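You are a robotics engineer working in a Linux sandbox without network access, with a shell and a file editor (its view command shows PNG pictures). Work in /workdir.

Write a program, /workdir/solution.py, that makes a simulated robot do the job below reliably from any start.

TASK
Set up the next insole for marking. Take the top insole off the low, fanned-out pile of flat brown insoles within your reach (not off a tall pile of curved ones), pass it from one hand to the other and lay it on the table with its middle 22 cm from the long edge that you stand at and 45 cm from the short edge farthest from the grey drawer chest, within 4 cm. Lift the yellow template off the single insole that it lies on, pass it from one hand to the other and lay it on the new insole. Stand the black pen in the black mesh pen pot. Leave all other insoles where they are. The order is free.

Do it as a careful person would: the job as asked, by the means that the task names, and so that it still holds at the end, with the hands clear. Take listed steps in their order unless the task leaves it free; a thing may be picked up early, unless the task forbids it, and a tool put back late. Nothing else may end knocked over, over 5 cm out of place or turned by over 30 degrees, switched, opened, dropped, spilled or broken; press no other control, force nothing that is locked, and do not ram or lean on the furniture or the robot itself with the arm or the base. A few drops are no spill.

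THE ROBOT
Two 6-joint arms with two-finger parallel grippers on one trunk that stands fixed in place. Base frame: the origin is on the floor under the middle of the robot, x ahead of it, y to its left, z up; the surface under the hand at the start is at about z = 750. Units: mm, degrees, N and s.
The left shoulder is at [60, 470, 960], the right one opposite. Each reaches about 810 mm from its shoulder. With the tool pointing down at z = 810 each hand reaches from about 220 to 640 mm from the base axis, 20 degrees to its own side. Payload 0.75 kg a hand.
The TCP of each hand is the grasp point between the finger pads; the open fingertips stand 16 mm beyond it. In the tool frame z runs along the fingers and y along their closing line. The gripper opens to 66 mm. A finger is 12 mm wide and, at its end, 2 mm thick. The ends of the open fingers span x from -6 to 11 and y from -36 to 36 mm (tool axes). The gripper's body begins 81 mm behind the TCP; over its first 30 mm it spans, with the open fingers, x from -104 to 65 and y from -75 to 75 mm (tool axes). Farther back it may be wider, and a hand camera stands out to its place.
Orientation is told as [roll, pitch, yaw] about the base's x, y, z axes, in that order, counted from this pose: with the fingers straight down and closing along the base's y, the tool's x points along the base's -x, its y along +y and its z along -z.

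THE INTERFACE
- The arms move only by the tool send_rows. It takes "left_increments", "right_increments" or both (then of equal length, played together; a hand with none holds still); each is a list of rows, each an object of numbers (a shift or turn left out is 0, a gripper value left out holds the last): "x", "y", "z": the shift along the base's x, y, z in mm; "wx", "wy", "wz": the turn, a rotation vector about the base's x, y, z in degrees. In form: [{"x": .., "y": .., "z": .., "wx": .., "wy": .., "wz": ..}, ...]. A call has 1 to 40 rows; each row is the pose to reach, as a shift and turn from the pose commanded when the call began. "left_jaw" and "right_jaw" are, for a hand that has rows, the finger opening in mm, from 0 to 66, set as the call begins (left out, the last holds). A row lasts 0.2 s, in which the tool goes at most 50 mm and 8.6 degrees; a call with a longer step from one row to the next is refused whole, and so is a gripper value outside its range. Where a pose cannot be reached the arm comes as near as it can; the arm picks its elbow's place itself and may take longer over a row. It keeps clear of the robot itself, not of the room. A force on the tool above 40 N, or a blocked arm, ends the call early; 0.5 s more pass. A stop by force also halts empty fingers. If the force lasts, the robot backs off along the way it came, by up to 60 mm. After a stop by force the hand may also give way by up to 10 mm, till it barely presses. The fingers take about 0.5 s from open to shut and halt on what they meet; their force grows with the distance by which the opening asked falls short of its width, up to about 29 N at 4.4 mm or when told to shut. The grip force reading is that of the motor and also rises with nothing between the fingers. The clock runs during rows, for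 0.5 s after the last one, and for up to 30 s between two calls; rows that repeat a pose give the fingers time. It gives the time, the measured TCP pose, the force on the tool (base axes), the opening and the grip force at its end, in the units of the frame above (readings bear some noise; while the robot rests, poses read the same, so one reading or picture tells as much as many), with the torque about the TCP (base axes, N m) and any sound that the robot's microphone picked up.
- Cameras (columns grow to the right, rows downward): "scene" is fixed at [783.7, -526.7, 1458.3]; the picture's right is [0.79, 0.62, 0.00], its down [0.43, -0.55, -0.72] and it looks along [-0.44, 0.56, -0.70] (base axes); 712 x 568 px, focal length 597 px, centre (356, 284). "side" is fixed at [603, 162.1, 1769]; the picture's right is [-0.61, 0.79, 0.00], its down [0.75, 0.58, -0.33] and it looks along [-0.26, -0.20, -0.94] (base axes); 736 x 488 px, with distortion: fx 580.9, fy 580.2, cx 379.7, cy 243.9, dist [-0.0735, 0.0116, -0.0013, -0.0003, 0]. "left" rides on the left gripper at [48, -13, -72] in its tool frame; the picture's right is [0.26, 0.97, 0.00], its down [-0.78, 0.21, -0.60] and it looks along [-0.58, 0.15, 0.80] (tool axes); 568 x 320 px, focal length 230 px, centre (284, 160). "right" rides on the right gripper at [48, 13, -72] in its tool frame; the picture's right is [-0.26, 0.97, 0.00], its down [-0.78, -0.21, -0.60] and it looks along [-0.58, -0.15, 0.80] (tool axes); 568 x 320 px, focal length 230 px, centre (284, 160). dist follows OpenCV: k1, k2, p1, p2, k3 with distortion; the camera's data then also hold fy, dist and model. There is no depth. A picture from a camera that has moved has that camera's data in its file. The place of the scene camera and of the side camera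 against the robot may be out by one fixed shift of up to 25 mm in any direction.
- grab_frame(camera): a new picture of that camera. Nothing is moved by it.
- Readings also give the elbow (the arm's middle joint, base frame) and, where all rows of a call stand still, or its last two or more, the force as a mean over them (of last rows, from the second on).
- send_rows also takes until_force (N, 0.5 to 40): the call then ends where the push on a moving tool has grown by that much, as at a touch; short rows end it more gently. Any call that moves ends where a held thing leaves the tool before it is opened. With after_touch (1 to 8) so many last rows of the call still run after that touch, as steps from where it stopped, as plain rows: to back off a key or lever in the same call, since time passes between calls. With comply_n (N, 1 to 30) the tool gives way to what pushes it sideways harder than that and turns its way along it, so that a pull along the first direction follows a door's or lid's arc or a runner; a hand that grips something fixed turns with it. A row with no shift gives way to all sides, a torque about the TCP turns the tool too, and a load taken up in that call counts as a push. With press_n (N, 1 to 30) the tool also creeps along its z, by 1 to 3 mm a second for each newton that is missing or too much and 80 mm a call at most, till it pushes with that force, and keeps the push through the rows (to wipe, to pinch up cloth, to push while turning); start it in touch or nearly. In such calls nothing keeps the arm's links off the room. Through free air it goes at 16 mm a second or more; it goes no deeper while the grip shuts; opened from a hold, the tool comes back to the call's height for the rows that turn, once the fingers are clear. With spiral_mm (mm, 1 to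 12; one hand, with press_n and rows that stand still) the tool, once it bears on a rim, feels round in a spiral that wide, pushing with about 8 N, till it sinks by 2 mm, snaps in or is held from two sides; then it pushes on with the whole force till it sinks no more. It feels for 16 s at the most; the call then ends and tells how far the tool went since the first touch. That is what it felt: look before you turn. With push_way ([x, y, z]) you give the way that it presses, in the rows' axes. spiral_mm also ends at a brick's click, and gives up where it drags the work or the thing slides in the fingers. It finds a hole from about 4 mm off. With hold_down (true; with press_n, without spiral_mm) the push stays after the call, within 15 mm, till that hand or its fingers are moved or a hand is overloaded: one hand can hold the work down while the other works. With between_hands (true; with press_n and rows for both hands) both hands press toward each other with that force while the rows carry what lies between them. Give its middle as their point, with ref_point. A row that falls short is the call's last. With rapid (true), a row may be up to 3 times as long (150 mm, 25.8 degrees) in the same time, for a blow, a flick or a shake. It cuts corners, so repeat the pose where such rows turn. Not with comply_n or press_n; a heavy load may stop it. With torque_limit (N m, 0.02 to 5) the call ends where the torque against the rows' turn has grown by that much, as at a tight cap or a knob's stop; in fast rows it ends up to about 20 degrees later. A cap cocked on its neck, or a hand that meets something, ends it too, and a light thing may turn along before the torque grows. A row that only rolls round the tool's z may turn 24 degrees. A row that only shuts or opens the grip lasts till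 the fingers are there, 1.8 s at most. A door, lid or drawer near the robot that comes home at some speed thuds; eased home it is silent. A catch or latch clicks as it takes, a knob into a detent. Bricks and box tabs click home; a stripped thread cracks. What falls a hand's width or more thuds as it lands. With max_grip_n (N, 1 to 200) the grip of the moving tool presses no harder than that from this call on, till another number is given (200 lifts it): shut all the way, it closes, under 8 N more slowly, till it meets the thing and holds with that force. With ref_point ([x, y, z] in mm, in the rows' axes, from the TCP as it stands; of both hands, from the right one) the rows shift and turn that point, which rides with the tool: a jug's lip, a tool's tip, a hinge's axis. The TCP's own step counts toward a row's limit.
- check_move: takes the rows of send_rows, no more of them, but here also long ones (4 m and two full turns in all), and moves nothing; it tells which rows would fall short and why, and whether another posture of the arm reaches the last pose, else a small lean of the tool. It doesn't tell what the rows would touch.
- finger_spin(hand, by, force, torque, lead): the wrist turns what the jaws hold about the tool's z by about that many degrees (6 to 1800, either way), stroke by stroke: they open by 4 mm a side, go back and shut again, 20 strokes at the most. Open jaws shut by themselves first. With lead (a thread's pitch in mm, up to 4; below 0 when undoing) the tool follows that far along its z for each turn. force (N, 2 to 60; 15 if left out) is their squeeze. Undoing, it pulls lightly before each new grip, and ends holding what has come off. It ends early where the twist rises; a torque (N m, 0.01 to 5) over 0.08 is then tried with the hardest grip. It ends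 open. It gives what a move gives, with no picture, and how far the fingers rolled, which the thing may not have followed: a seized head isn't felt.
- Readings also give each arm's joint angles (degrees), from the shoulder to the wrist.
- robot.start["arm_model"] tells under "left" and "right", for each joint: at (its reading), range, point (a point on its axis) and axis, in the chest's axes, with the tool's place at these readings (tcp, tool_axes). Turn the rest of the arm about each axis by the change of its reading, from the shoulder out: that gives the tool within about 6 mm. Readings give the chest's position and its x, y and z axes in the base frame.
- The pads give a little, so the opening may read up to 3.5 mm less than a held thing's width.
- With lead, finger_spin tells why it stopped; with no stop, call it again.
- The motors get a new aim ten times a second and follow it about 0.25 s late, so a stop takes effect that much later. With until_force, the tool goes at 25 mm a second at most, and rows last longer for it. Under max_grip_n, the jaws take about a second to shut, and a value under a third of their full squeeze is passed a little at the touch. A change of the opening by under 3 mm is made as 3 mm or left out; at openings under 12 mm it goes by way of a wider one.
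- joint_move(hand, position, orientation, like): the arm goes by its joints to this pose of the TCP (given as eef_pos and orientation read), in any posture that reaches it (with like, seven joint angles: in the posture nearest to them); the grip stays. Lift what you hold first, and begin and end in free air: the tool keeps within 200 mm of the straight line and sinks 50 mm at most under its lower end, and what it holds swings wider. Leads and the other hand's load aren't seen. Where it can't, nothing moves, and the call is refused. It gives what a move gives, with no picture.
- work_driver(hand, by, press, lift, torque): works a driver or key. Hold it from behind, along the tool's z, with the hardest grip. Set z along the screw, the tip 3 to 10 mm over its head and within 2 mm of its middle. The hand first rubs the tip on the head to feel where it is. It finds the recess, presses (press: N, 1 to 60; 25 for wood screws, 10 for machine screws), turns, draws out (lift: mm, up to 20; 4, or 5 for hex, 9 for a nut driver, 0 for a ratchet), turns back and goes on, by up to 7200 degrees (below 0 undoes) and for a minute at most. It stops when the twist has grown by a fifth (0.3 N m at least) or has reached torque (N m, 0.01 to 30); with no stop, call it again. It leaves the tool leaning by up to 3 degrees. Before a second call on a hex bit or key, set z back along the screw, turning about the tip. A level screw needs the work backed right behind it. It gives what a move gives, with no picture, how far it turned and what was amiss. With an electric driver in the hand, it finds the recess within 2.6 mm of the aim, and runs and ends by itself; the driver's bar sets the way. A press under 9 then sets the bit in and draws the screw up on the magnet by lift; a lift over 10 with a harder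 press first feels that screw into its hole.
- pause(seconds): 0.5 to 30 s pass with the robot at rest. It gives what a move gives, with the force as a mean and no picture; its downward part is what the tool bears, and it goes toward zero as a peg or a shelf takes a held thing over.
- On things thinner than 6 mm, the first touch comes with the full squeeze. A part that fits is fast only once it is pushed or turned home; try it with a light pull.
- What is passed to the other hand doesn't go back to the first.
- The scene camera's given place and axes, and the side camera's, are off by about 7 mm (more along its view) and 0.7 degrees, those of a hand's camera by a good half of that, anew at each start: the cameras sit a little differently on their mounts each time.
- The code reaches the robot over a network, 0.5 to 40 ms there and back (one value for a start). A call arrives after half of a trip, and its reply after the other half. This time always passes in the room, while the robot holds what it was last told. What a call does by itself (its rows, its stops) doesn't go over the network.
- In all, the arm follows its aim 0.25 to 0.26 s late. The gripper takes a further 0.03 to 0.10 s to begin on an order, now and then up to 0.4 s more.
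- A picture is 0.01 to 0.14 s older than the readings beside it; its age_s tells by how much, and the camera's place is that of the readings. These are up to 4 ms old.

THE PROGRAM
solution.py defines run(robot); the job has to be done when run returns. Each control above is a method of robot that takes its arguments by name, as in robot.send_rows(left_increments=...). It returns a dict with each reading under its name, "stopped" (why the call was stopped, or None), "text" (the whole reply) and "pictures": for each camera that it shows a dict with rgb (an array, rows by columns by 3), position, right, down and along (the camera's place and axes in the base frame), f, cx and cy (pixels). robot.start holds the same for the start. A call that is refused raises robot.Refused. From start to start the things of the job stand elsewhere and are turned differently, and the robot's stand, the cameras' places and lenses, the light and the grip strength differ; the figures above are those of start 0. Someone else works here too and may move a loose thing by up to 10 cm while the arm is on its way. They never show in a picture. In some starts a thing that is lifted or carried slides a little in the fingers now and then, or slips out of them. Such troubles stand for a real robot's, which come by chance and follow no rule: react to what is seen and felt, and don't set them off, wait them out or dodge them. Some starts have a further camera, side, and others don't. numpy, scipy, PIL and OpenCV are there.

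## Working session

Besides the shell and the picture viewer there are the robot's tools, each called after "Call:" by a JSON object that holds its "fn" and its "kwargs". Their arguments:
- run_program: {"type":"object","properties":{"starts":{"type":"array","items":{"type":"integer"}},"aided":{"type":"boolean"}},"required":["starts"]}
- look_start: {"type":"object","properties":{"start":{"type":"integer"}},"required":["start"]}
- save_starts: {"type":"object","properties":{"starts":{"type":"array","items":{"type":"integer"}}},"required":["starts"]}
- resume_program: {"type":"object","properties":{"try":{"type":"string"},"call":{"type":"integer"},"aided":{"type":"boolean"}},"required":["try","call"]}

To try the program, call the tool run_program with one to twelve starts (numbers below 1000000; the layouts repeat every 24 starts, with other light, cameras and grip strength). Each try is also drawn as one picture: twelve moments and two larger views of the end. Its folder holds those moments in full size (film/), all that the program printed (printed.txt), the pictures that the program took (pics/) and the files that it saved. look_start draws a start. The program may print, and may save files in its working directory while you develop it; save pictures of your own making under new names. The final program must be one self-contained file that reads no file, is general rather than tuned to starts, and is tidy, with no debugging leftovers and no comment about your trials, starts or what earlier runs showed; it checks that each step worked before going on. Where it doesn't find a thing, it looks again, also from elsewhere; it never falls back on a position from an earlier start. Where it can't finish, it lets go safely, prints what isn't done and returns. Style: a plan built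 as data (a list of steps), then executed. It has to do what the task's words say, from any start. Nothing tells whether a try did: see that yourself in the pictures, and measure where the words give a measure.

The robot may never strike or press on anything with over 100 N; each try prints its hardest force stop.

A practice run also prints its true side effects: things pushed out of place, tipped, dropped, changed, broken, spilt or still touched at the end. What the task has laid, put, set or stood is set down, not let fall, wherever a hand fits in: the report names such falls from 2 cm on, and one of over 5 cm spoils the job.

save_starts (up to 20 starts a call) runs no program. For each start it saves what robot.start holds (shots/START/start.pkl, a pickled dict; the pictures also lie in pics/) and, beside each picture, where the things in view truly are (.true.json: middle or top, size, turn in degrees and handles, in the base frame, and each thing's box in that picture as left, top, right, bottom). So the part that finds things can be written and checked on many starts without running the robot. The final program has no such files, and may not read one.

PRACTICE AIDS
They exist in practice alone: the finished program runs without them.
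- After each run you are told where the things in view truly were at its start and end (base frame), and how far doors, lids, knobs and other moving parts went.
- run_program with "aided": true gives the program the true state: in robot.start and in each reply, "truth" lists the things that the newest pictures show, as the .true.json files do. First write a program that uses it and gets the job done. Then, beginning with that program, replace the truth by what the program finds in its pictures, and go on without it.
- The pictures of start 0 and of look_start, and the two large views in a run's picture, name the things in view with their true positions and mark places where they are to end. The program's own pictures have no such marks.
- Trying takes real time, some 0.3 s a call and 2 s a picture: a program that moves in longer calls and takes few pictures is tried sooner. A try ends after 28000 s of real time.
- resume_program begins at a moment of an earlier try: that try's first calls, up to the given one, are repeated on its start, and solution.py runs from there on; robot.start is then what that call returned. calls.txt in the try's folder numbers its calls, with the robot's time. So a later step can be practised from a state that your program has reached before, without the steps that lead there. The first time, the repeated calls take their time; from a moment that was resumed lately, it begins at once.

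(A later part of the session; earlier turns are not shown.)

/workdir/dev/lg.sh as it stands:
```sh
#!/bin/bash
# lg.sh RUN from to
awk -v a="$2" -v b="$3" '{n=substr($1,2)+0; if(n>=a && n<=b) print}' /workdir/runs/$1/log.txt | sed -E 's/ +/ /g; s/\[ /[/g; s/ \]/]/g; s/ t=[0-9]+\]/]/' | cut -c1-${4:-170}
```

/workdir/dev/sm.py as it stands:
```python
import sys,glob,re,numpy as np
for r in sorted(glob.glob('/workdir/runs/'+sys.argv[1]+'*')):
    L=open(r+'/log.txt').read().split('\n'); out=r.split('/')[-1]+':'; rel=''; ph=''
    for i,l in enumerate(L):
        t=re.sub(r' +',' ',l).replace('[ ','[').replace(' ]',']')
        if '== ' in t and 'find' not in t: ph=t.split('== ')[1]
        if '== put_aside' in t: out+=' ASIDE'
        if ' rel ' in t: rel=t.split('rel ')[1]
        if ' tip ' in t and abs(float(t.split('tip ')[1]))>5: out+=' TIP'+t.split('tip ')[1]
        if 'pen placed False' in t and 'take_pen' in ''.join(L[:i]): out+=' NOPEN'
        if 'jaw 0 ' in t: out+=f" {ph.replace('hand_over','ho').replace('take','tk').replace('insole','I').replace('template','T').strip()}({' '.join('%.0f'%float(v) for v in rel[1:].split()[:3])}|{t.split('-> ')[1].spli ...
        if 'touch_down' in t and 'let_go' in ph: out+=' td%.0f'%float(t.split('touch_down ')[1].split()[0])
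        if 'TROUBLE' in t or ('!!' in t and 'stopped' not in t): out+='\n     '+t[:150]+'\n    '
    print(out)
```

Call:
{"fn": "run_program", "kwargs": {"starts": [1,2,3,4,6,7,10,11,12], "aided": true}}

```text
start 1: the program ran to its end; ended at 580 s after 375 calls; force stops 0; side effects: none; picture: runs/026_start1/film.png
truly, at the start (base frame, mm): right insole middle [460.0, 211.0, 796.0], turned 0.0 degrees; table marking spot top [550.0, -70.0, 750.0], turned -90.0 degrees; left marking template middle [365.0, 75.0, 759.0], turned -5.0 degrees; pen middle [374.0, -142.0, 755.0], turned -63.0 degrees; pen pot middle [554.0, -266.0, 799.0], turned -175.0 degrees; left insole middle [401.0, 97.0, 755.0], turned -3.0 degrees; left insole middle [460.0, 214.0, 790.0], turned 0.0 degrees; left insole middle [460.0, 219.0, 784.0], turned 0.0 degrees; left insole middle [460.0, 226.0, 778.0], turned 0.0 degrees; left insole middle [460.0, 233.0, 773.0], turned 0.0 degrees; left insole middle [460.0, 240.0, 767.0], turned 0.0 degrees; left insole middle [460.0, 247.0, 761.0], turned 0.0 degrees; left insole middle [460.0, 254.0, 756.0], turned 0.0 degrees
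truly, at the end (base frame, mm): right insole middle [529.0, -104.0, 756.0], turned 7.0 degrees; table marking spot top [550.0, -70.0, 750.0], turned -90.0 degrees; left marking template middle [450.0, -351.0, 755.0], turned -24.0 degrees; pen middle [576.0, -270.0, 825.0], turned -13.0 degrees; pen pot middle [554.0, -266.0, 799.0], turned -175.0 degrees; left insole middle [460.0, 216.0, 790.0], turned 0.0 degrees; left insole middle [460.0, 220.0, 784.0], turned 0.0 degrees; left insole middle [460.0, 227.0, 779.0], turned 0.0 degrees; left insole middle [460.0, 234.0, 773.0], turned 0.0 degrees; left insole middle [460.0, 240.0, 767.0], turned 0.0 degrees; left insole middle [460.0, 247.0, 761.0], turned 0.0 degrees; left insole middle [460.0, 254.0, 756.0], turned 0.0 degrees; left insole middle [402.0, 89.0, 755.0], turned -1.0 degrees
MODE ('B', -40.0, 70.0, -10.0)
Trying to lay the template on the insole: the insole is not where it was laid
Trying to lay the template on the insole: the right arm was stopped: stopped in row 8 (right hand): the held thing left the tool; the commanded pose is now the measured one
Trying to lay the template on the insole: the right hand cannot reach that far
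Trying to lay the template on the insole: the right hand cannot reach that far
Trying to lay the template on the insole: the right arm was stopped: stopped in row 5 (right hand): the held thing left the tool; the commanded pose is now the measured one
Trying to lay the template on the insole: the right hand cannot reach that far
Not done: lay the template on the insole
calls 375 pics 100 t 579.5

start 2: the program ran to its end; ended at 673 s after 444 calls; force stops 0; side effects: none; picture: runs/026_start2/film.png
truly, at the start (base frame, mm): right insole middle [410.0, 261.0, 796.0], turned 0.0 degrees; table marking spot top [500.0, -20.0, 750.0], turned -90.0 degrees; left marking template middle [315.0, 125.0, 759.0], turned -5.0 degrees; pen middle [324.0, -92.0, 755.0], turned -63.0 degrees; pen pot middle [554.0, -214.0, 799.0], turned -69.0 degrees; left insole middle [351.0, 147.0, 755.0], turned -3.0 degrees; left insole middle [410.0, 264.0, 790.0], turned 0.0 degrees; left insole middle [410.0, 269.0, 784.0], turned 0.0 degrees; left insole middle [410.0, 276.0, 778.0], turned 0.0 degrees; left insole middle [410.0, 283.0, 773.0], turned 0.0 degrees; left insole middle [410.0, 290.0, 767.0], turned 0.0 degrees; left insole middle [410.0, 297.0, 761.0], turned 0.0 degrees; left insole middle [410.0, 304.0, 756.0], turned 0.0 degrees
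truly, at the end (base frame, mm): right insole middle [479.0, -45.0, 756.0], turned 5.0 degrees; table marking spot top [500.0, -20.0, 750.0], turned -90.0 degrees; left marking template middle [397.0, -295.0, 755.0], turned 0.0 degrees; pen middle [561.0, -211.0, 816.0], turned 2.0 degrees; pen pot middle [554.0, -214.0, 799.0], turned -69.0 degrees; left insole middle [410.0, 268.0, 790.0], turned 0.0 degrees; left insole middle [410.0, 271.0, 784.0], turned 0.0 degrees; left insole middle [410.0, 277.0, 779.0], turned 0.0 degrees; left insole middle [410.0, 284.0, 773.0], turned 0.0 degrees; left insole middle [410.0, 291.0, 767.0], turned 0.0 degrees; left insole middle [410.0, 297.0, 761.0], turned 0.0 degrees; left insole middle [410.0, 304.0, 756.0], turned 0.0 degrees; left insole middle [351.0, 140.0, 755.0], turned -1.0 degrees
MODE ('C', -30.0, 60.0, 10.0)
Trying to lay the template on the insole: the insole has been moved, with the template on it
Trying to lay the insole on the marking place: the right arm was stopped: stopped in row 6 (right hand): the held thing left the tool; the commanded pose is now the measured one
Trying to lay the template on the insole: the right hand cannot reach that far
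Trying to lay the template on the insole: the right hand cannot reach that far
Trying to lay the template on the insole: the right hand cannot reach that far
Trying to lay the template on the insole: the right hand cannot reach that far
Trying to lay the template on the insole: the right hand cannot reach that far
Not done: lay the template on the insole
calls 444 pics 123 t 672.6

start 3: the program ran to its end; ended at 518 s after 346 calls; force stops 0; side effects: none; picture: runs/026_start3/film.png
truly, at the start (base frame, mm): right insole middle [410.0, 261.0, 796.0], turned 0.0 degrees; table marking spot top [500.0, -20.0, 750.0], turned -90.0 degrees; left marking template middle [315.0, 125.0, 759.0], turned -5.0 degrees; pen middle [324.0, -92.0, 755.0], turned -63.0 degrees; pen pot middle [486.0, -268.0, 799.0], turned 95.0 degrees; left insole middle [351.0, 147.0, 755.0], turned -3.0 degrees; left insole middle [410.0, 264.0, 790.0], turned 0.0 degrees; left insole middle [410.0, 269.0, 784.0], turned 0.0 degrees; left insole middle [410.0, 276.0, 778.0], turned 0.0 degrees; left insole middle [410.0, 283.0, 773.0], turned 0.0 degrees; left insole middle [410.0, 290.0, 767.0], turned 0.0 degrees; left insole middle [410.0, 297.0, 761.0], turned 0.0 degrees; left insole middle [410.0, 304.0, 756.0], turned 0.0 degrees
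truly, at the end (base frame, mm): right insole middle [478.0, -34.0, 756.0], turned 6.0 degrees; table marking spot top [500.0, -20.0, 750.0], turned -90.0 degrees; left marking template middle [412.0, -418.0, 755.0], turned 1.0 degrees; pen middle [493.0, -273.0, 816.0], turned -19.0 degrees; pen pot middle [486.0, -268.0, 799.0], turned 95.0 degrees; left insole middle [410.0, 267.0, 790.0], turned -1.0 degrees; left insole middle [410.0, 270.0, 784.0], turned 0.0 degrees; left insole middle [410.0, 277.0, 779.0], turned 0.0 degrees; left insole middle [410.0, 284.0, 773.0], turned 0.0 degrees; left insole middle [410.0, 290.0, 767.0], turned 0.0 degrees; left insole middle [410.0, 297.0, 761.0], turned 0.0 degrees; left insole middle [410.0, 304.0, 756.0], turned 0.0 degrees; left insole middle [351.0, 141.0, 755.0], turned -1.0 degrees
truly, parts that move: tally counter count key slides from 0 (shut) to 4 (open) mm: -0 at the start, -0 to -0 on the way, -0 at the end; tally counter clear key slides from 0 (shut) to 4 (open) mm: -0 at the start, -0 to -0 on the way, -0 at the end
MODE ('B', -20.0, -80.0, 20.0)
Trying to lay the template on the insole: the insole is not where it was laid
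Trying to lay the template on the insole: the right hand cannot reach that far
Trying to lay the template on the insole: the right hand cannot reach that far
Trying to lay the template on the insole: the right hand cannot reach that far
Trying to lay the template on the insole: the right hand cannot reach that far
Trying to lay the template on the insole: the right hand cannot reach that far
Not done: lay the template on the insole
calls 346 pics 87 t 518.2

start 4: the program ran to its end; ended at 305 s after 202 calls; force stops 0; side effects: none; picture: runs/026_start4/film.png
truly, at the start (base frame, mm): right insole middle [510.0, 311.0, 796.0], turned 0.0 degrees; table marking spot top [600.0, 30.0, 750.0], turned -90.0 degrees; left marking template middle [415.0, 175.0, 759.0], turned -5.0 degrees; pen middle [424.0, -42.0, 755.0], turned -63.0 degrees; pen pot middle [622.0, -220.0, 799.0], turned 66.0 degrees
truly, at the end (base frame, mm): right insole middle [574.0, -2.0, 756.0], turned 12.0 degrees; table marking spot top [600.0, 30.0, 750.0], turned -90.0 degrees; left marking template middle [580.0, 3.0, 761.0], turned 11.0 degrees; pen middle [630.0, -220.0, 815.0], turned 8.0 degrees; pen pot middle [622.0, -220.0, 799.0], turned 66.0 degrees; left insole middle [451.0, 189.0, 755.0], turned -3.0 degrees; left insole middle [511.0, 317.0, 790.0], turned 0.0 degrees; left insole middle [510.0, 320.0, 784.0], turned 0.0 degrees; left insole middle [510.0, 327.0, 779.0], turned 0.0 degrees; left insole middle [510.0, 333.0, 773.0], turned 0.0 degrees; left insole middle [510.0, 340.0, 767.0], turned 0.0 degrees; left insole middle [510.0, 347.0, 761.0], turned 0.0 degrees; left insole middle [510.0, 354.0, 756.0], turned 0.0 degrees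; wedge insole middle [776.0, 68.0, 790.0], turned -100.0 degrees; paper slip middle [775.0, -60.0, 751.0], its own corners [[738.0, -35.0, 750.0], [738.0, -85.0, 750.0], [812.0, -85.0, 750.0], [812.0, -35.0, 750.0]], 100% lying open; wedge insole middle [787.0, 62.0, 812.0], turned -102.0 degrees
MODE ('E', 0.0, 0.0, 0.0)
Trying to lay the insole on the marking place: injected slip
All done.
calls 202 pics 64 t 303.8

start 6: the program ran to its end; ended at 453 s after 309 calls; force stops 0; side effects: none; picture: runs/026_start6/film.png
truly, at the start (base frame, mm): right insole middle [460.0, 261.0, 796.0], turned 0.0 degrees; table marking spot top [550.0, -20.0, 750.0], turned -90.0 degrees; left marking template middle [365.0, 125.0, 759.0], turned -5.0 degrees; pen middle [374.0, -92.0, 755.0], turned -63.0 degrees; pen pot middle [566.0, -165.0, 799.0], turned -8.0 degrees; left insole middle [401.0, 147.0, 755.0], turned -3.0 degrees; left insole middle [460.0, 264.0, 790.0], turned 0.0 degrees; left insole middle [460.0, 269.0, 784.0], turned 0.0 degrees; left insole middle [460.0, 276.0, 778.0], turned 0.0 degrees; left insole middle [460.0, 283.0, 773.0], turned 0.0 degrees; left insole middle [460.0, 290.0, 767.0], turned 0.0 degrees; left insole middle [460.0, 297.0, 761.0], turned 0.0 degrees; left insole middle [460.0, 304.0, 756.0], turned 0.0 degrees
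truly, at the end (base frame, mm): right insole middle [525.0, -52.0, 756.0], turned 9.0 degrees; table marking spot top [550.0, -20.0, 750.0], turned -90.0 degrees; left marking template middle [536.0, -54.0, 760.0], turned 11.0 degrees; pen middle [573.0, -165.0, 815.0], turned -6.0 degrees; pen pot middle [566.0, -165.0, 799.0], turned -8.0 degrees; left insole middle [401.0, 141.0, 755.0], turned -2.0 degrees; left insole middle [461.0, 267.0, 790.0], turned -2.0 degrees; left insole middle [460.0, 270.0, 784.0], turned 0.0 degrees; left insole middle [460.0, 276.0, 779.0], turned 0.0 degrees; left insole middle [460.0, 283.0, 773.0], turned 0.0 degrees; left insole middle [460.0, 290.0, 767.0], turned 0.0 degrees; left insole middle [460.0, 297.0, 761.0], turned 0.0 degrees; left insole middle [460.0, 304.0, 756.0], turned 0.0 degrees; wedge insole middle [726.0, 18.0, 790.0], turned -100.0 degrees; wedge insole middle [737.0, 12.0, 812.0], turned -102.0 degrees; paper slip middle [725.0, -110.0, 751.0], its own corners [[688.0, -85.0, 750.0], [688.0, -135.0, 750.0], [762.0, -135.0, 750.0], [762.0, -85.0, 750.0]], 100% lying open
MODE ('B', -70.0, 0.0, 0.0)
Trying to lay the template on the insole: the insole is not where it was laid
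Trying to lay the template on the insole: the template does not lie squarely on the insole
All done.
calls 309 pics 94 t 451.8

start 7: the program ran to its end; ended at 698 s after 449 calls; force stops 0; side effects: none; picture: runs/026_start7/film.png
truly, at the start (base frame, mm): right insole middle [510.0, 261.0, 796.0], turned 0.0 degrees; table marking spot top [600.0, -20.0, 750.0], turned -90.0 degrees; left marking template middle [415.0, 125.0, 759.0], turned -5.0 degrees; pen middle [424.0, -92.0, 755.0], turned -63.0 degrees; pen pot middle [637.0, -217.0, 799.0], turned -39.0 degrees; left insole middle [451.0, 147.0, 755.0], turned -3.0 degrees; left insole middle [510.0, 264.0, 790.0], turned 0.0 degrees; left insole middle [510.0, 269.0, 784.0], turned 0.0 degrees; left insole middle [510.0, 276.0, 778.0], turned 0.0 degrees; left insole middle [510.0, 283.0, 773.0], turned 0.0 degrees; left insole middle [510.0, 290.0, 767.0], turned 0.0 degrees; left insole middle [510.0, 297.0, 761.0], turned 0.0 degrees; left insole middle [510.0, 304.0, 756.0], turned 0.0 degrees
truly, at the end (base frame, mm): right insole middle [581.0, -45.0, 756.0], turned 7.0 degrees; table marking spot top [600.0, -20.0, 750.0], turned -90.0 degrees; left marking template middle [508.0, -298.0, 755.0], turned -26.0 degrees; pen middle [644.0, -215.0, 815.0], turned -5.0 degrees; pen pot middle [637.0, -217.0, 799.0], turned -39.0 degrees; left insole middle [510.0, 266.0, 790.0], turned -1.0 degrees; left insole middle [510.0, 269.0, 784.0], turned 0.0 degrees; left insole middle [510.0, 276.0, 779.0], turned 0.0 degrees; left insole middle [510.0, 283.0, 773.0], turned 0.0 degrees; left insole middle [510.0, 290.0, 767.0], turned 0.0 degrees; left insole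 middle [510.0, 297.0, 761.0], turned 0.0 degrees; left insole middle [510.0, 304.0, 756.0], turned 0.0 degrees; left insole middle [450.0, 140.0, 755.0], turned -3.0 degrees
MODE ('B', -30.0, 50.0, 15.0)
Trying to lay the template on the insole: the insole is not where it was laid
Trying to lay the template on the insole: the insole is not where it was laid
Trying to lay the template on the insole: the insole is not where it was laid
Trying to lay the template on the insole: the insole is not where it was laid
Trying to lay the template on the insole: the insole is not where it was laid
Trying to lay the template on the insole: the insole is not where it was laid
Not done: lay the insole on the marking place; lay the template on the insole
calls 449 pics 123 t 698.3

start 10: the program ran to its end; ended at 356 s after 234 calls; force stops 0; side effects: none; picture: runs/026_start10/film.png
truly, at the start (base frame, mm): right insole middle [460.0, 211.0, 796.0], turned 0.0 degrees; table marking spot top [550.0, -70.0, 750.0], turned -90.0 degrees; left marking template middle [365.0, 75.0, 759.0], turned -5.0 degrees; pen middle [374.0, -142.0, 755.0], turned -63.0 degrees; pen pot middle [454.0, -283.0, 799.0], turned -150.0 degrees; left insole middle [401.0, 97.0, 755.0], turned -3.0 degrees; left insole middle [460.0, 214.0, 790.0], turned 0.0 degrees; left insole middle [460.0, 219.0, 784.0], turned 0.0 degrees; left insole middle [460.0, 226.0, 778.0], turned 0.0 degrees; left insole middle [460.0, 233.0, 773.0], turned 0.0 degrees; left insole middle [460.0, 240.0, 767.0], turned 0.0 degrees; left insole middle [460.0, 247.0, 761.0], turned 0.0 degrees; left insole middle [460.0, 254.0, 756.0], turned 0.0 degrees
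truly, at the end (base frame, mm): right insole middle [522.0, -104.0, 756.0], turned 10.0 degrees; table marking spot top [550.0, -70.0, 750.0], turned -90.0 degrees; left marking template middle [527.0, -101.0, 761.0], turned 9.0 degrees; pen middle [476.0, -285.0, 824.0], turned -171.0 degrees; pen pot middle [454.0, -283.0, 799.0], turned -150.0 degrees; left insole middle [402.0, 87.0, 755.0], turned -1.0 degrees; wedge insole middle [726.0, -32.0, 790.0], turned -100.0 degrees; wedge insole middle [737.0, -38.0, 812.0], turned -102.0 degrees; left insole middle [460.0, 215.0, 790.0], turned 0.0 degrees; left insole middle [460.0, 219.0, 784.0], turned 0.0 degrees; left insole middle [460.0, 226.0, 779.0], turned 0.0 degrees; left insole middle [460.0, 233.0, 773.0], turned 0.0 degrees; wedge insole middle [733.0, -31.0, 797.0], turned -101.0 degrees; left insole middle [460.0, 240.0, 767.0], turned 0.0 degrees; left insole middle [460.0, 247.0, 761.0], turned 0.0 degrees; wedge insole middle [744.0, -36.0, 820.0], turned -101.0 degrees
MODE ('A', -20.0, -60.0, -20.0)
Trying to lay the template on the insole: the left arm was stopped: stopped in row 7 (left hand): the held thing left the tool; the commanded pose is now the measured one
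All done.
calls 234 pics 74 t 355.3

start 11: the program ran to its end; ended at 476 s after 297 calls; force stops 0; side effects: template was dropped, not set down; picture: runs/026_start11/film.png
truly, at the start (base frame, mm): right insole middle [510.0, 161.0, 796.0], turned 0.0 degrees; table marking spot top [600.0, -120.0, 750.0], turned -90.0 degrees; left marking template middle [415.0, 25.0, 759.0], turned -5.0 degrees; pen middle [424.0, -192.0, 755.0], turned -63.0 degrees; pen pot middle [556.0, -324.0, 799.0], turned -87.0 degrees; left insole middle [451.0, 47.0, 755.0], turned -3.0 degrees; left insole middle [510.0, 164.0, 790.0], turned 0.0 degrees; left insole middle [510.0, 169.0, 784.0], turned 0.0 degrees; left insole middle [510.0, 176.0, 778.0], turned 0.0 degrees; left insole middle [510.0, 183.0, 773.0], turned 0.0 degrees; left insole middle [510.0, 190.0, 767.0], turned 0.0 degrees; left insole middle [510.0, 197.0, 761.0], turned 0.0 degrees; left insole middle [510.0, 204.0, 756.0], turned 0.0 degrees
truly, at the end (base frame, mm): right insole middle [576.0, -161.0, 756.0], turned 7.0 degrees; table marking spot top [600.0, -120.0, 750.0], turned -90.0 degrees; left marking template middle [698.0, -425.0, 755.0], turned 32.0 degrees; pen middle [563.0, -329.0, 816.0], turned -21.0 degrees; pen pot middle [556.0, -324.0, 799.0], turned -87.0 degrees; left insole middle [510.0, 167.0, 790.0], turned -1.0 degrees; left insole middle [510.0, 190.0, 767.0], turned 0.0 degrees; left insole middle [510.0, 197.0, 761.0], turned 0.0 degrees; left insole middle [510.0, 183.0, 773.0], turned 0.0 degrees; left insole middle [510.0, 204.0, 756.0], turned 0.0 degrees; left insole middle [510.0, 176.0, 779.0], turned 0.0 degrees; left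 insole middle [510.0, 170.0, 784.0], turned 0.0 degrees
truly, parts that move: tally counter count key slides from 0 (shut) to 4 (open) mm: -0 at the start, -0 to -0 on the way, -0 at the end
MODE ('F', 0.0, 0.0, 0.0)
Trying to lay the template on the insole: injected slip
Trying to lay the template on the insole: the insole is not where it was laid
Trying to lay the template on the insole: the right hand cannot reach that far
Trying to lay the template on the insole: the right hand cannot reach that far
Trying to lay the template on the insole: the right hand cannot reach that far
Trying to lay the template on the insole: the right hand cannot reach that far
Not done: lay the template on the insole
calls 297 pics 80 t 475.8

start 12: the program ran to its end; ended at 327 s after 215 calls; force stops 0; side effects: none; picture: runs/026_start12/film.png
truly, at the start (base frame, mm): right insole middle [510.0, 211.0, 796.0], turned 0.0 degrees; table marking spot top [600.0, -70.0, 750.0], turned -90.0 degrees; left marking template middle [415.0, 75.0, 759.0], turned -5.0 degrees; pen middle [424.0, -142.0, 755.0], turned -63.0 degrees; pen pot middle [680.0, -278.0, 799.0], turned 41.0 degrees
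truly, at the end (base frame, mm): right insole middle [567.0, -111.0, 756.0], turned 12.0 degrees; table marking spot top [600.0, -70.0, 750.0], turned -90.0 degrees; left marking template middle [572.0, -108.0, 761.0], turned 10.0 degrees; pen middle [687.0, -281.0, 816.0], turned -13.0 degrees; pen pot middle [680.0, -278.0, 799.0], turned 41.0 degrees; left insole middle [451.0, 89.0, 755.0], turned -2.0 degrees; wedge insole middle [776.0, -32.0, 790.0], turned -100.0 degrees; wedge insole middle [787.0, -38.0, 812.0], turned -102.0 degrees; paper slip middle [775.0, -160.0, 751.0], its own corners [[738.0, -135.0, 750.0], [738.0, -185.0, 750.0], [812.0, -185.0, 750.0], [812.0, -135.0, 750.0]], 100% lying open; wedge insole middle [783.0, -31.0, 797.0], turned -101.0 degrees; wedge insole middle [794.0, -36.0, 820.0], turned -101.0 degrees; wedge insole middle [772.0, -21.0, 774.0], turned -98.0 degrees; wedge insole middle [800.0, -41.0, 835.0], turned -103.0 degrees; left insole middle [510.0, 215.0, 790.0], turned -1.0 degrees; wedge insole middle [790.0, -34.0, 805.0], turned -98.0 degrees; wedge insole middle [780.0, -29.0, 782.0], turned -96.0 degrees
MODE ('E', 0.0, 0.0, 0.0)
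Trying to lay the insole on the marking place: injected slip
Trying to lay the template on the insole: the right hand cannot reach that far
All done.
calls 215 pics 69 t 325.8
```

```bash
cd /workdir/dev && t() { grep "TROUBLE $2" ../runs/$1/log.txt | sed -n "${3:-1}p" | sed -E 's/\[([0-9]+).*/\1/'; }; f() { grep -v "fit tpl\| rel\|q=0.[012]" | sed 's/ pen(.*//' | cut -c1-130; }; n=$(t 026_start3 "the right hand can"); ./lg.sh 026_start3 $((n-7)) $n 150 | f ; echo; n=$(t 026_start12 "the right hand can"); ./lg.sh 026_start12 $((n-7)) $n 150 | f; echo; n=$(t 026_start7 "the insole is not" 2); ./lg.sh 026_start7 $((n-10)) $n 150 | f; echo;  n=$(t 026_start11 "the insole is not" 1); ./lg.sh 026_start11 $((n-10)) $n 150 | f; echo;  n=$(t 026_start6 "the template does" 1); ./lg.sh 026_start6 $((n-30)) $n 150 | f | grep "truth\|fit ins\|tip\|found"
```

```text
[226] touch_down 7.6 False [609. -348.8 769.6 1.7 -10.6 25.9]
[228] r jaw 0 -> 34.2 33.2 moved [0.4 0.3 0.8 -0. 0.1 -0.1]
[229] r move 55 -> [609.4 -348.6 825.2 1.7 -10.5 25.8] err [0.3 0.4 -4.3 0. 0.1 0.2] F [-0.6, -0.1, -9.3] op 34.2
[229] == hand_over template
[229] == lay_template
[230] truth ins(478,-34,756 y6 t0) tem(627,-340,807 y25 t1)
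[230] tip -0.8
[231] r move 171 -> [609.6 -348.1 992.1 1.8 -10.5 26.] err [6.2 1.6 2.2 -0.1 0.1 -0.3] F [-29.6, -6.9, -9.6] op 34.2
[231] TROUBLE the right hand cannot reach that far
[231] r move 351 -> [460.9 -32. 997.5 -0. -9.4 6.4] err [154.9 -314.5 -3.3 0.2 -1. 19.4] F [-29.6, -6.9, -9.6] op 34.2
[231] == recover

[184] truth ins(567,-106,756 y8 t0) tem(428,57,816 y20 t2)
[184] tip 0.9
[185] r move 0 -> [336. 28.3 825.1 8.9 -45.3 16.3] err [0.3 0.1 -0.1 0. 0. 0.2] F [-2.5, -3.9, 3.9] op 39.2
[186] r move 197 -> [467.3 -118.2 819. 3. -45.8 5.8] err [-1.1 2.2 4.5 0.3 0.1 -0.1] F [8.9, 13.6, -9.0] op 39.2
[187] truth ins(567,-106,756 y8 t0) tem(561,-106,812 y8 t1)
[187] fit ins pic 187 [570.7 -106.7 750.8 1.6 1.6 6.3] d [9.5 1.4 1.4 0.5 0. -0.7] q=0.52
[187] fit ins pic 187 [570.9 -106.6 750.9 1.5 1.5 6.4] d [-5.1 -1.4 -1.1 1.4 1.6 0.4] q=0.51
[187] fit ins pic 187 [447.4 -122.4 755.8 -4.2 0.8 -175.8] d [-0.7 2.9 3.8 0.4 2.8 -1.8] q=0.56
[187] fit ins pic 187 [605.6 -175.9 811.5 6.1 0.4 179.6] d [1.5 1.3 1.5 -0.3 3.9 -0.3] q=0.49
[188] truth ins(567,-106,756 y8 t0) tem(561,-107,812 y8 t1)
[188] tip 0.2
[189] r move 0 -> [466.1 -116.6 823. 3.3 -45.7 5.5] err [-0.1 0.1 0.8 -0. -0. 0.1] F [6.6, 11.8, -8.0] op 39.2
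[190] r move 83 -> [457. -34.2 819. 3.4 -46. 5.6] err [-2.5 -2.1 -6.3 -0.5 0.3 0.2] F [-9.4, -16.4, 4.5] op 39.2
[191] truth ins(567,-106,756 y8 t0) tem(551,-25,803 y8 t0)
[191] fit ins pic 191 [566. -107.6 750.8 1.2 0.8 5.7] d [4.8 0.5 1.4 0.1 -0.7 -1.3] q=0.54
[191] fit ins pic 191 [566.2 -107.7 750.9 1.1 0.7 5.8] d [-1.9 1.5 -1.1 1. 0.7 -0.2] q=0.53
[191] fit ins pic 191 [579.7 -133.6 741.6 -2.4 -8.1 178.5] d [11.6 -16.4 -10.4 5.1 -1.8 4.7] q=0.59
[191] fit ins pic 191 [580.4 -128.2 745.3 8.6 9.8 -172.8] d [19.2 -20.1 -4.1 5.8 -6.9 -0.4] q=0.54
[191] fit ins pic 191 [580.3 -127.1 745.6 7.3 8.2 -174.3] d [12.2 -17.9 -6.4 5.7 -4.5 -0.7] q=0.55
[191] TROUBLE the right hand cannot reach that far
[191] r move 242 -> [674. -137. 794. 69.6 -0. 163.4] err [-219.4 100.7 18.2 -0.4 -0.7 -171.5] F None op 39.2
[191] == recover

[225] r jaw 0 -> 34.4 33.2 moved [-0.1 0.1 0.3 -0. -0. -0.1]
[226] r move 55 -> [483.9 -278.8 825.6 -9. -45.3 -22.4] err [0.8 1.7 0. 0.5 -0.1 -0.2] F [7.4, 5.1, -10.0] op 34.4
[226] == hand_over template
[226] == lay_template
[227] truth ins(581,-45,756 y7 t0) tem(510,-293,810 y-25 t1)
[227] tip -0.1
[228] r move 165 -> [484.4 -276.8 990.7 -8.4 -45.2 -22.7] err [3.2 2.9 -0.6 -0.1 -0.2 0.1] F [-1.7, -0.8, -8.6] op 34.4
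[229] r move 236 -> [550. -46.7 995.8 3.2 -45.4 7.] err [2.6 -3.4 -13. -0.6 0.9 -0.4] F [-16.0, -18.1, -3.7] op 34.4
[230] truth ins(581,-45,756 y7 t0) tem(583,-49,966 y6 t0)
[230] fit ins pic 230 [688.6 6.7 771.6 0. 1.6 73.3] d [1.4 -6.7 1.6 -0.9 1.2 1.3] q=0.39
[230] fit ins pic 230 [707.3 12.6 754.9 0.4 0.8 73.] d [0.1 -0.8 2.9 -0.1 0.8 1.] q=0.40
[230] fit ins pic 230 [676.6 0.7 795. 0.1 1.7 67.3] d [1.4 -4.7 5. -0.8 1.4 1.3] q=0.38
[230] fit ins pic 230 [694.8 18.9 782.2 0.8 0.9 -108.4] d [7.6 5.6 12.2 1. -0.1 -0.4] q=0.30
[231] tip -0.1
[232] r move 9 -> [553. -49.7 991.7 2.6 -44.5 6.8] err [-1.1 3.6 3.1 0.3 -0.2 0.3] F [-2.6, -3.9, -8.4] op 34.4
[233] r move 85 -> [558.9 -130.9 996.2 2.7 -45.3 8.2] err [-1.4 1.1 4. 0.1 0.2 -0.3] F [16.1, 16.2, -0.2] op 34.4
[234] truth ins(581,-45,756 y7 t0) tem(587,-129,983 y7 t1)
[234] fit ins pic 234 [699.4 -6.4 805.8 0.8 -1.1 69.9] d [0.2 -11.7 -4.2 1.2 -0.4 -2.1] q=0.61
[234] fit ins pic 234 [688.6 -24.1 817.6 0.6 1.7 -117.9] d [-2.6 2.5 7.6 1.5 0.3 2.1] q=0.52
[234] fit ins pic 234 [717. -16.2 792.6 -1.4 -1.1 -118.8] d [1.8 2.5 2.6 -1.3 0.5 1.2] q=0.49
[234] fit ins pic 234 [700.6 8.9 814.8 -1.3 -1.9 -106.4] d [1.4 3.6 4.8 -2. -0. 1.5] q=0.44
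[234] TROUBLE the insole is not where it was laid
[234] == recover

[170] truth ins(576,-161,756 y7 t0) tem(428,66,759 y13 t4)
[171] r jaw 0 -> 34.3 32.9 moved [0.9 0.6 1.3 0.3 -0.3 -0.2]
[172] r move 55 -> [401.7 65.9 829.9 0.8 -46.7 12.7] err [-2. 0.4 -8.9 -0.8 0.8 0.5] F [4.6, 11.3, -10.0] op 34.3
[172] == hand_over template
[172] == lay_template
[173] truth ins(576,-161,756 y7 t0) tem(427,66,806 y12 t5)
[173] tip -0.6
[174] r move 5 -> [399.7 66.2 826.3 0.4 -45.8 13.5] err [0. 0.1 -1. -0.1 -0. -0.1] F [4.4, 9.4, -10.9] op 34.3
[175] r move 271 -> [549.1 -159.9 831.8 3. -45. 6.8] err [-0.1 1.9 9.2 1.2 -0.1 -0.8] F [12.8, 12.6, -9.2] op 34.1
[176] truth ins(576,-161,756 y7 t0) tem(572,-158,821 y7 t4)
[176] fit ins pic 176 [661.9 -215.8 815.3 -0.8 1.1 -3.9] d [-0.1 13.2 5.3 -0.8 1.2 2.1] q=0.40
[177] tip 3.3
[178] r move 0 -> [549.3 -158.3 841.2 3.9 -43.9 5.7] err [0.1 0.2 0.5 -0. 0.2 0.3] F [0.0, 0.6, -8.7] op 34.1
[179] r move 84 -> [537. -75.8 834. 3.5 -46.9 6.9] err [0.6 -1.6 1.6 -0. -0.3 0.2] F [-9.8, -13.9, 4.7] op 34.1
[180] truth ins(576,-161,756 y7 t0) tem(563,-77,818 y8 t2)
[180] fit ins pic 180 [603.3 -194.6 743.4 1.7 -0.3 14.3] d [5.3 -9.6 -8.6 1.7 -0.1 -3.7] q=0.35
[180] fit ins pic 180 [588.2 -211.4 743.5 2.7 11.1 -158.2] d [2.2 -6.4 -8.5 8.1 -0.6 3.4] q=0.42
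[180] TROUBLE the insole is not where it was laid
[180] == recover

[228] truth ins(525,-41,756 y8 t0) tem(457,-291,809 y-27 t1)
[228] tip -0.0
[231] truth ins(525,-41,756 y8 t0) tem(525,-48,973 y8 t1)
[232] tip 0.2
[235] truth ins(525,-41,756 y8 t0) tem(509,36,809 y8 t2)
[235] fit ins pic 235 [533.9 -47.7 745.8 1.7 -1. 8.5] d [4.9 -2.2 -8.5 2.1 -1.3 1.5] q=0.53
[235] fit ins pic 235 [550. -52.5 742.2 4.6 1.8 3.9] d [-9.9 -9.9 -9.8 4.5 2.1 -2.1] q=0.61
[235] fit ins pic 235 [533. -47.1 746.1 1.4 -1. 8.6] d [5.2 -4.5 -5.9 1.5 -0.9 2.6] q=0.51
[235] fit ins pic 235 [501.9 -50.2 752.6 1. -1.7 -173.4] d [-27.1 -4.8 -1.8 -0.7 -1.1 -0.4] q=0.57
[235] fit ins pic 235 [558.5 -47.2 745. 4.3 3.7 -176.3] d [-1.4 -4.6 -7. 2.5 -2.6 -2.4] q=0.31
[237] truth ins(525,-41,756 y8 t0) tem(543,-53,788 y5 t1)
[237] tip -0.0
[251] truth ins(525,-55,756 y10 t0) tem(548,-61,760 y6 t4)
[251] found pen pot [570.3 -170.1 750.5 -0.2 -1.3 -0.6] cal 1.00
[254] found template [551.1 -67.2 754.7 3.1 1.5 4.9] cal 1.00
[255] fit ins pic 255 [527.8 -60.5 753.1 1.9 1.1 8.9] d [-23.3 6.7 1.5 -1.1 -0.6 4.] q=0.61
```

```bash
cd /workdir/dev && t() { grep "TROUBLE $2" ../runs/$1/log.txt | sed -n "${3:-1}p" | sed -E 's/\[([0-9]+).*/\1/'; }; f() { grep -v "fit tpl\|fit ins\|q=0.[012]\|TEXT\|TROUBLE" | sed 's/ pen(.*//' | cut -c1-130; }; for k in 1 2; do n=$(t 026_start1 "the right arm was" $k); ./lg.sh 026_start1 $((n-4)) $n 150 | f ; echo; done;  n=$(t 026_start2 "the right arm was"); ./lg.sh 026_start2 $((n-4)) $n 150 | f; echo; n=$(t 026_start10 "the left arm was"); ./lg.sh 026_start10 $((n-4)) $n 150 | f; echo; n=$(t 024_start8 "the left arm was"); ./lg.sh 024_start8 $((n-4)) $n 150 | f; python3 sm.py 026 | grep -v "^ *\[" | cut -c1-260
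```

```text
[225] touch_down 6.9 True [434.4 -341.2 769.6 -6.9 -33.4 -24.2]
[226] rel [-21.8 3.1 5.8 0.2 -32.4 -0.2]
[227] r jaw 0 -> 34.4 33.1 moved [-0.8 -0.7 -0. 0.3 0.1 -0.4]
[228] !! stopped stopped in row 8 (right hand): the held thing left the tool; the commanded pose is now the measured one
[228] r move 55 -> [434. -341.5 824.7 -6.7 -33.2 -24.6] err [1. 1.7 -2.9 0.4 -0.2 -0.1] F [-1.1, -0.4, -0.1] op 0.0
[228] == recover

[311] rel [-19. 1.3 5.7 0.1 -32.3 -0.4]
[312] r jaw 0 -> 34.7 32.9 moved [-1. -0.3 0.3 0.1 0.3 -0.4]
[313] r move 55 -> [433.9 -337.8 825. -6.9 -33. -23.7] err [0.6 0.9 0.6 0.3 -0.1 0.] F [0.2, 0.1, -11.9] op 34.7
[313] == hand_over template
[313] == lay_template
[314] truth ins(529,-104,756 y7 t0) tem(455,-350,810 y-25 t1)
[314] tip 0.3
[315] !! stopped stopped in row 5 (right hand): the held thing left the tool; the commanded pose is now the measured one
[315] r move 166 -> [435.1 -336.6 991.2 -6.6 -33.1 -23.7] err [0.5 0.7 -112.4 -0.1 0.1 0.1] F [0.9, -0.7, 1.2] op 0.0
[315] == recover

[188] touch_down 5.3 True [416.4 8.6 778.6 2.8 -30.6 18.1]
[189] truth ins(440,8,755 y18 t1) tem(444,10,759 y17 t3)
[189] rel [-20.8 4.7 9.1 0.6 -32. -0.3]
[190] r jaw 0 -> 34.1 33.2 moved [0.4 0.5 0.3 0.2 -0. 0.3]
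[191] r move 55 -> [416.3 9. 833.7 3. -30.7 18.3] err [1.4 0.8 -5.6 -0.6 0.2 -0.1] F [-0.7, -2.0, -9.2] op 34.1
[191] == put_aside template
[192] !! stopped stopped in row 6 (right hand): the held thing left the tool; the commanded pose is now the measured one
[192] r move 168 -> [417.7 9.8 995.8 2.4 -30.4 18.3] err [0.3 0.9 -103.2 0.2 0.1 0.1] F [1.7, 4.0, 1.8] op 0.0
[192] == recover

[171] touch_down 3.1 True [348.5 79.1 771.7 4.9 3.7 -4.7]
[172] truth ins(522,-99,756 y5 t0) tem(366,74,758 y-5 t3)
[172] rel [-24. 3.5 6.8 -0.2 5.3 0.3]
[173] l jaw 0 -> 34.3 22.7 moved [0.5 -1.4 1. -0.3 -0.2 0.1]
[174] !! stopped stopped in row 7 (left hand): the held thing left the tool; the commanded pose is now the measured one
[174] l move 55 -> [348.9 77.9 827.8 4.5 3.5 -4.6] err [1.6 -1.3 -13.8 -0.1 -0.2 -0.1] F [5.7, -8.0, 1.2] op 0.0
[174] == recover

[138] touch_down 2.7 True [298.8 69.9 776.1 1.6 3.9 -4.8]
[139] truth ins(468,-112,756 y6 t0) tem(316,74,759 y-5 t3)
[139] rel [-19.7 0.1 7.1 -0.4 5.2 -0.1]
[140] l jaw 0 -> 35.0 32.9 moved [1.1 -0.6 1.1 -0.2 -0.2 0.]
[141] !! stopped stopped in row 6 (left hand): the held thing left the tool; the commanded pose is now the measured one
[141] l move 55 -> [299.7 69.6 832.1 1.4 3.9 -4.8] err [0.6 -2.1 -18.3 -0.6 -0.3 -0.] F [-3.3, 5.3, -1.0] op 0.0
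[141] == recover
026_start1: tk_pen(-52 1 13|8.1) td12 tk I(-47 -2 -1|40.3) TIP21.6 ho I(-98 -1 -3|35.3) td5 tk T(-21 2 7|34.4) ho T(-89 1 0|38.8)
     ASIDE td20 tk I(-51 -3 2|38.8) td13 tk T(-22 3 6|34.4)
     tk T(-24 3 6|34.4)
    
     ASIDE td26 tk T(-19 1 6|34.7)
     tk T(-22 3 6|34.4)
     ASIDE td22
026_start10: tk_pen(51 1 13|9.1) td15 tk I(-51 -2 -0|42.8) TIP10.3 ho I(-97 -2 -5|37.2) td5 tk I(-51 -1 2|41.3) td13 tk T(-24 4 7|34.3)
     tk T(-22 1 7|34.4) ho T(-89 -0 1|39.1) td9
026_start11: tk_pen(-51 0 14|8.1) td13 tk I(-49 -2 -1|39.9) ho I(-100 -1 -3|35.2) td2 tk T(-23 3 7|34.2) ho T(-89 0 2|38.9) ho T(-89 0 2|0.0)
     tk T(-17 3 9|34.3)
     ASIDE td26 tk T(-21 2 6|34.5)
    
     ASIDE td23 tk T(-23 1 5|34.5)
    
     ASIDE
    
026_start12: tk_pen(-53 1 14|8.4) td17 tk I(-50 -2 -1|43.2) ho I(-97 -1 -3|37.5) ho I(-97 -1 -3|0.0)
     tk I(-48 -2 5|42.9) td13 tk T(-21 1 7|34.6) ho T(-88 1 0|39.2)
     td5
026_start2: tk_pen(-52 1 14|8.1) td14 tk I(-48 -1 0|40.8) ho I(-100 -1 -4|35.5) td0 tk T(-22 2 7|34.2) ho T(-90 2 -0|38.8) td7
     tk T(-21 5 9|34.1) ASIDE
     tk T(-22 5 9|34.1) ASIDE td26 tk I(-50 -2 2|39.2) td9 tk T(-22 4 6|34.4)
    
     ASIDE td18 tk T(-22 4 6|34.3)
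    
     ASIDE
     td18 tk T(-22 5 6|34.3)
     ASIDE td18
026_start3: tk_pen(-54 2 13|8.0) td13 tk I(-46 -2 -0|41.9) ho I(-98 -1 -3|36.2) td3 tk T(-19 2 7|35.2) ho T(-89 0 -1|38.7)
     ASIDE td18 tk I(-53 -1 4|39.7) td11 tk T(-23 1 4|34.2)
    
     ASIDE td21 tk T(-22 2 4|34.2)
    
     ASIDE td24 tk T(-21 4 4|34.6)
     ASIDE td21
026_start4: tk_pen(-53 2 12|8.1) td9 tk I(-48 -2 0|41.2) ho I(-100 0 -2|36.9) ho I(-100 0 -2|0.0)
     tk I(-48 -2 6|40.0) td15 tk T(-21 2 7|34.4) ho T(-89 2 -0|38.8) TIP6.6 td3
026_start6: tk_pen(-54 3 13|8.2) td19 tk I(-48 -2 1|39.3) ho I(-100 0 -2|35.6) td5 tk T(-23 2 7|34.3) ho T(-88 1 1|38.9)
     ASIDE td15 tk I(-50 -2 2|39.3) td10 tk T(-22 6 6|34.3) td18
     tk T(-25 3 10|34.6) td21
026_start7: tk_pen(-53 3 12|8.1) td9 tk I(-48 -2 0|38.5) ho I(-100 -2 -1|34.9) td6 tk T(-23 1 7|34.0) ho T(-89 -2 -1|38.9)
     ASIDE td12 tk I(-48 -2 2|37.6) td13 tk T(-22 4 7|34.4)
     ASIDE td17 tk T(-24 6 6|34.5)
     ASIDE td17 tk T(-23 4 6|34.5)
     ASIDE td15 tk T(-23 4 6|34.5)
     ASIDE td17 tk T(-20 5 6|34.4)
     ASIDE td17
```

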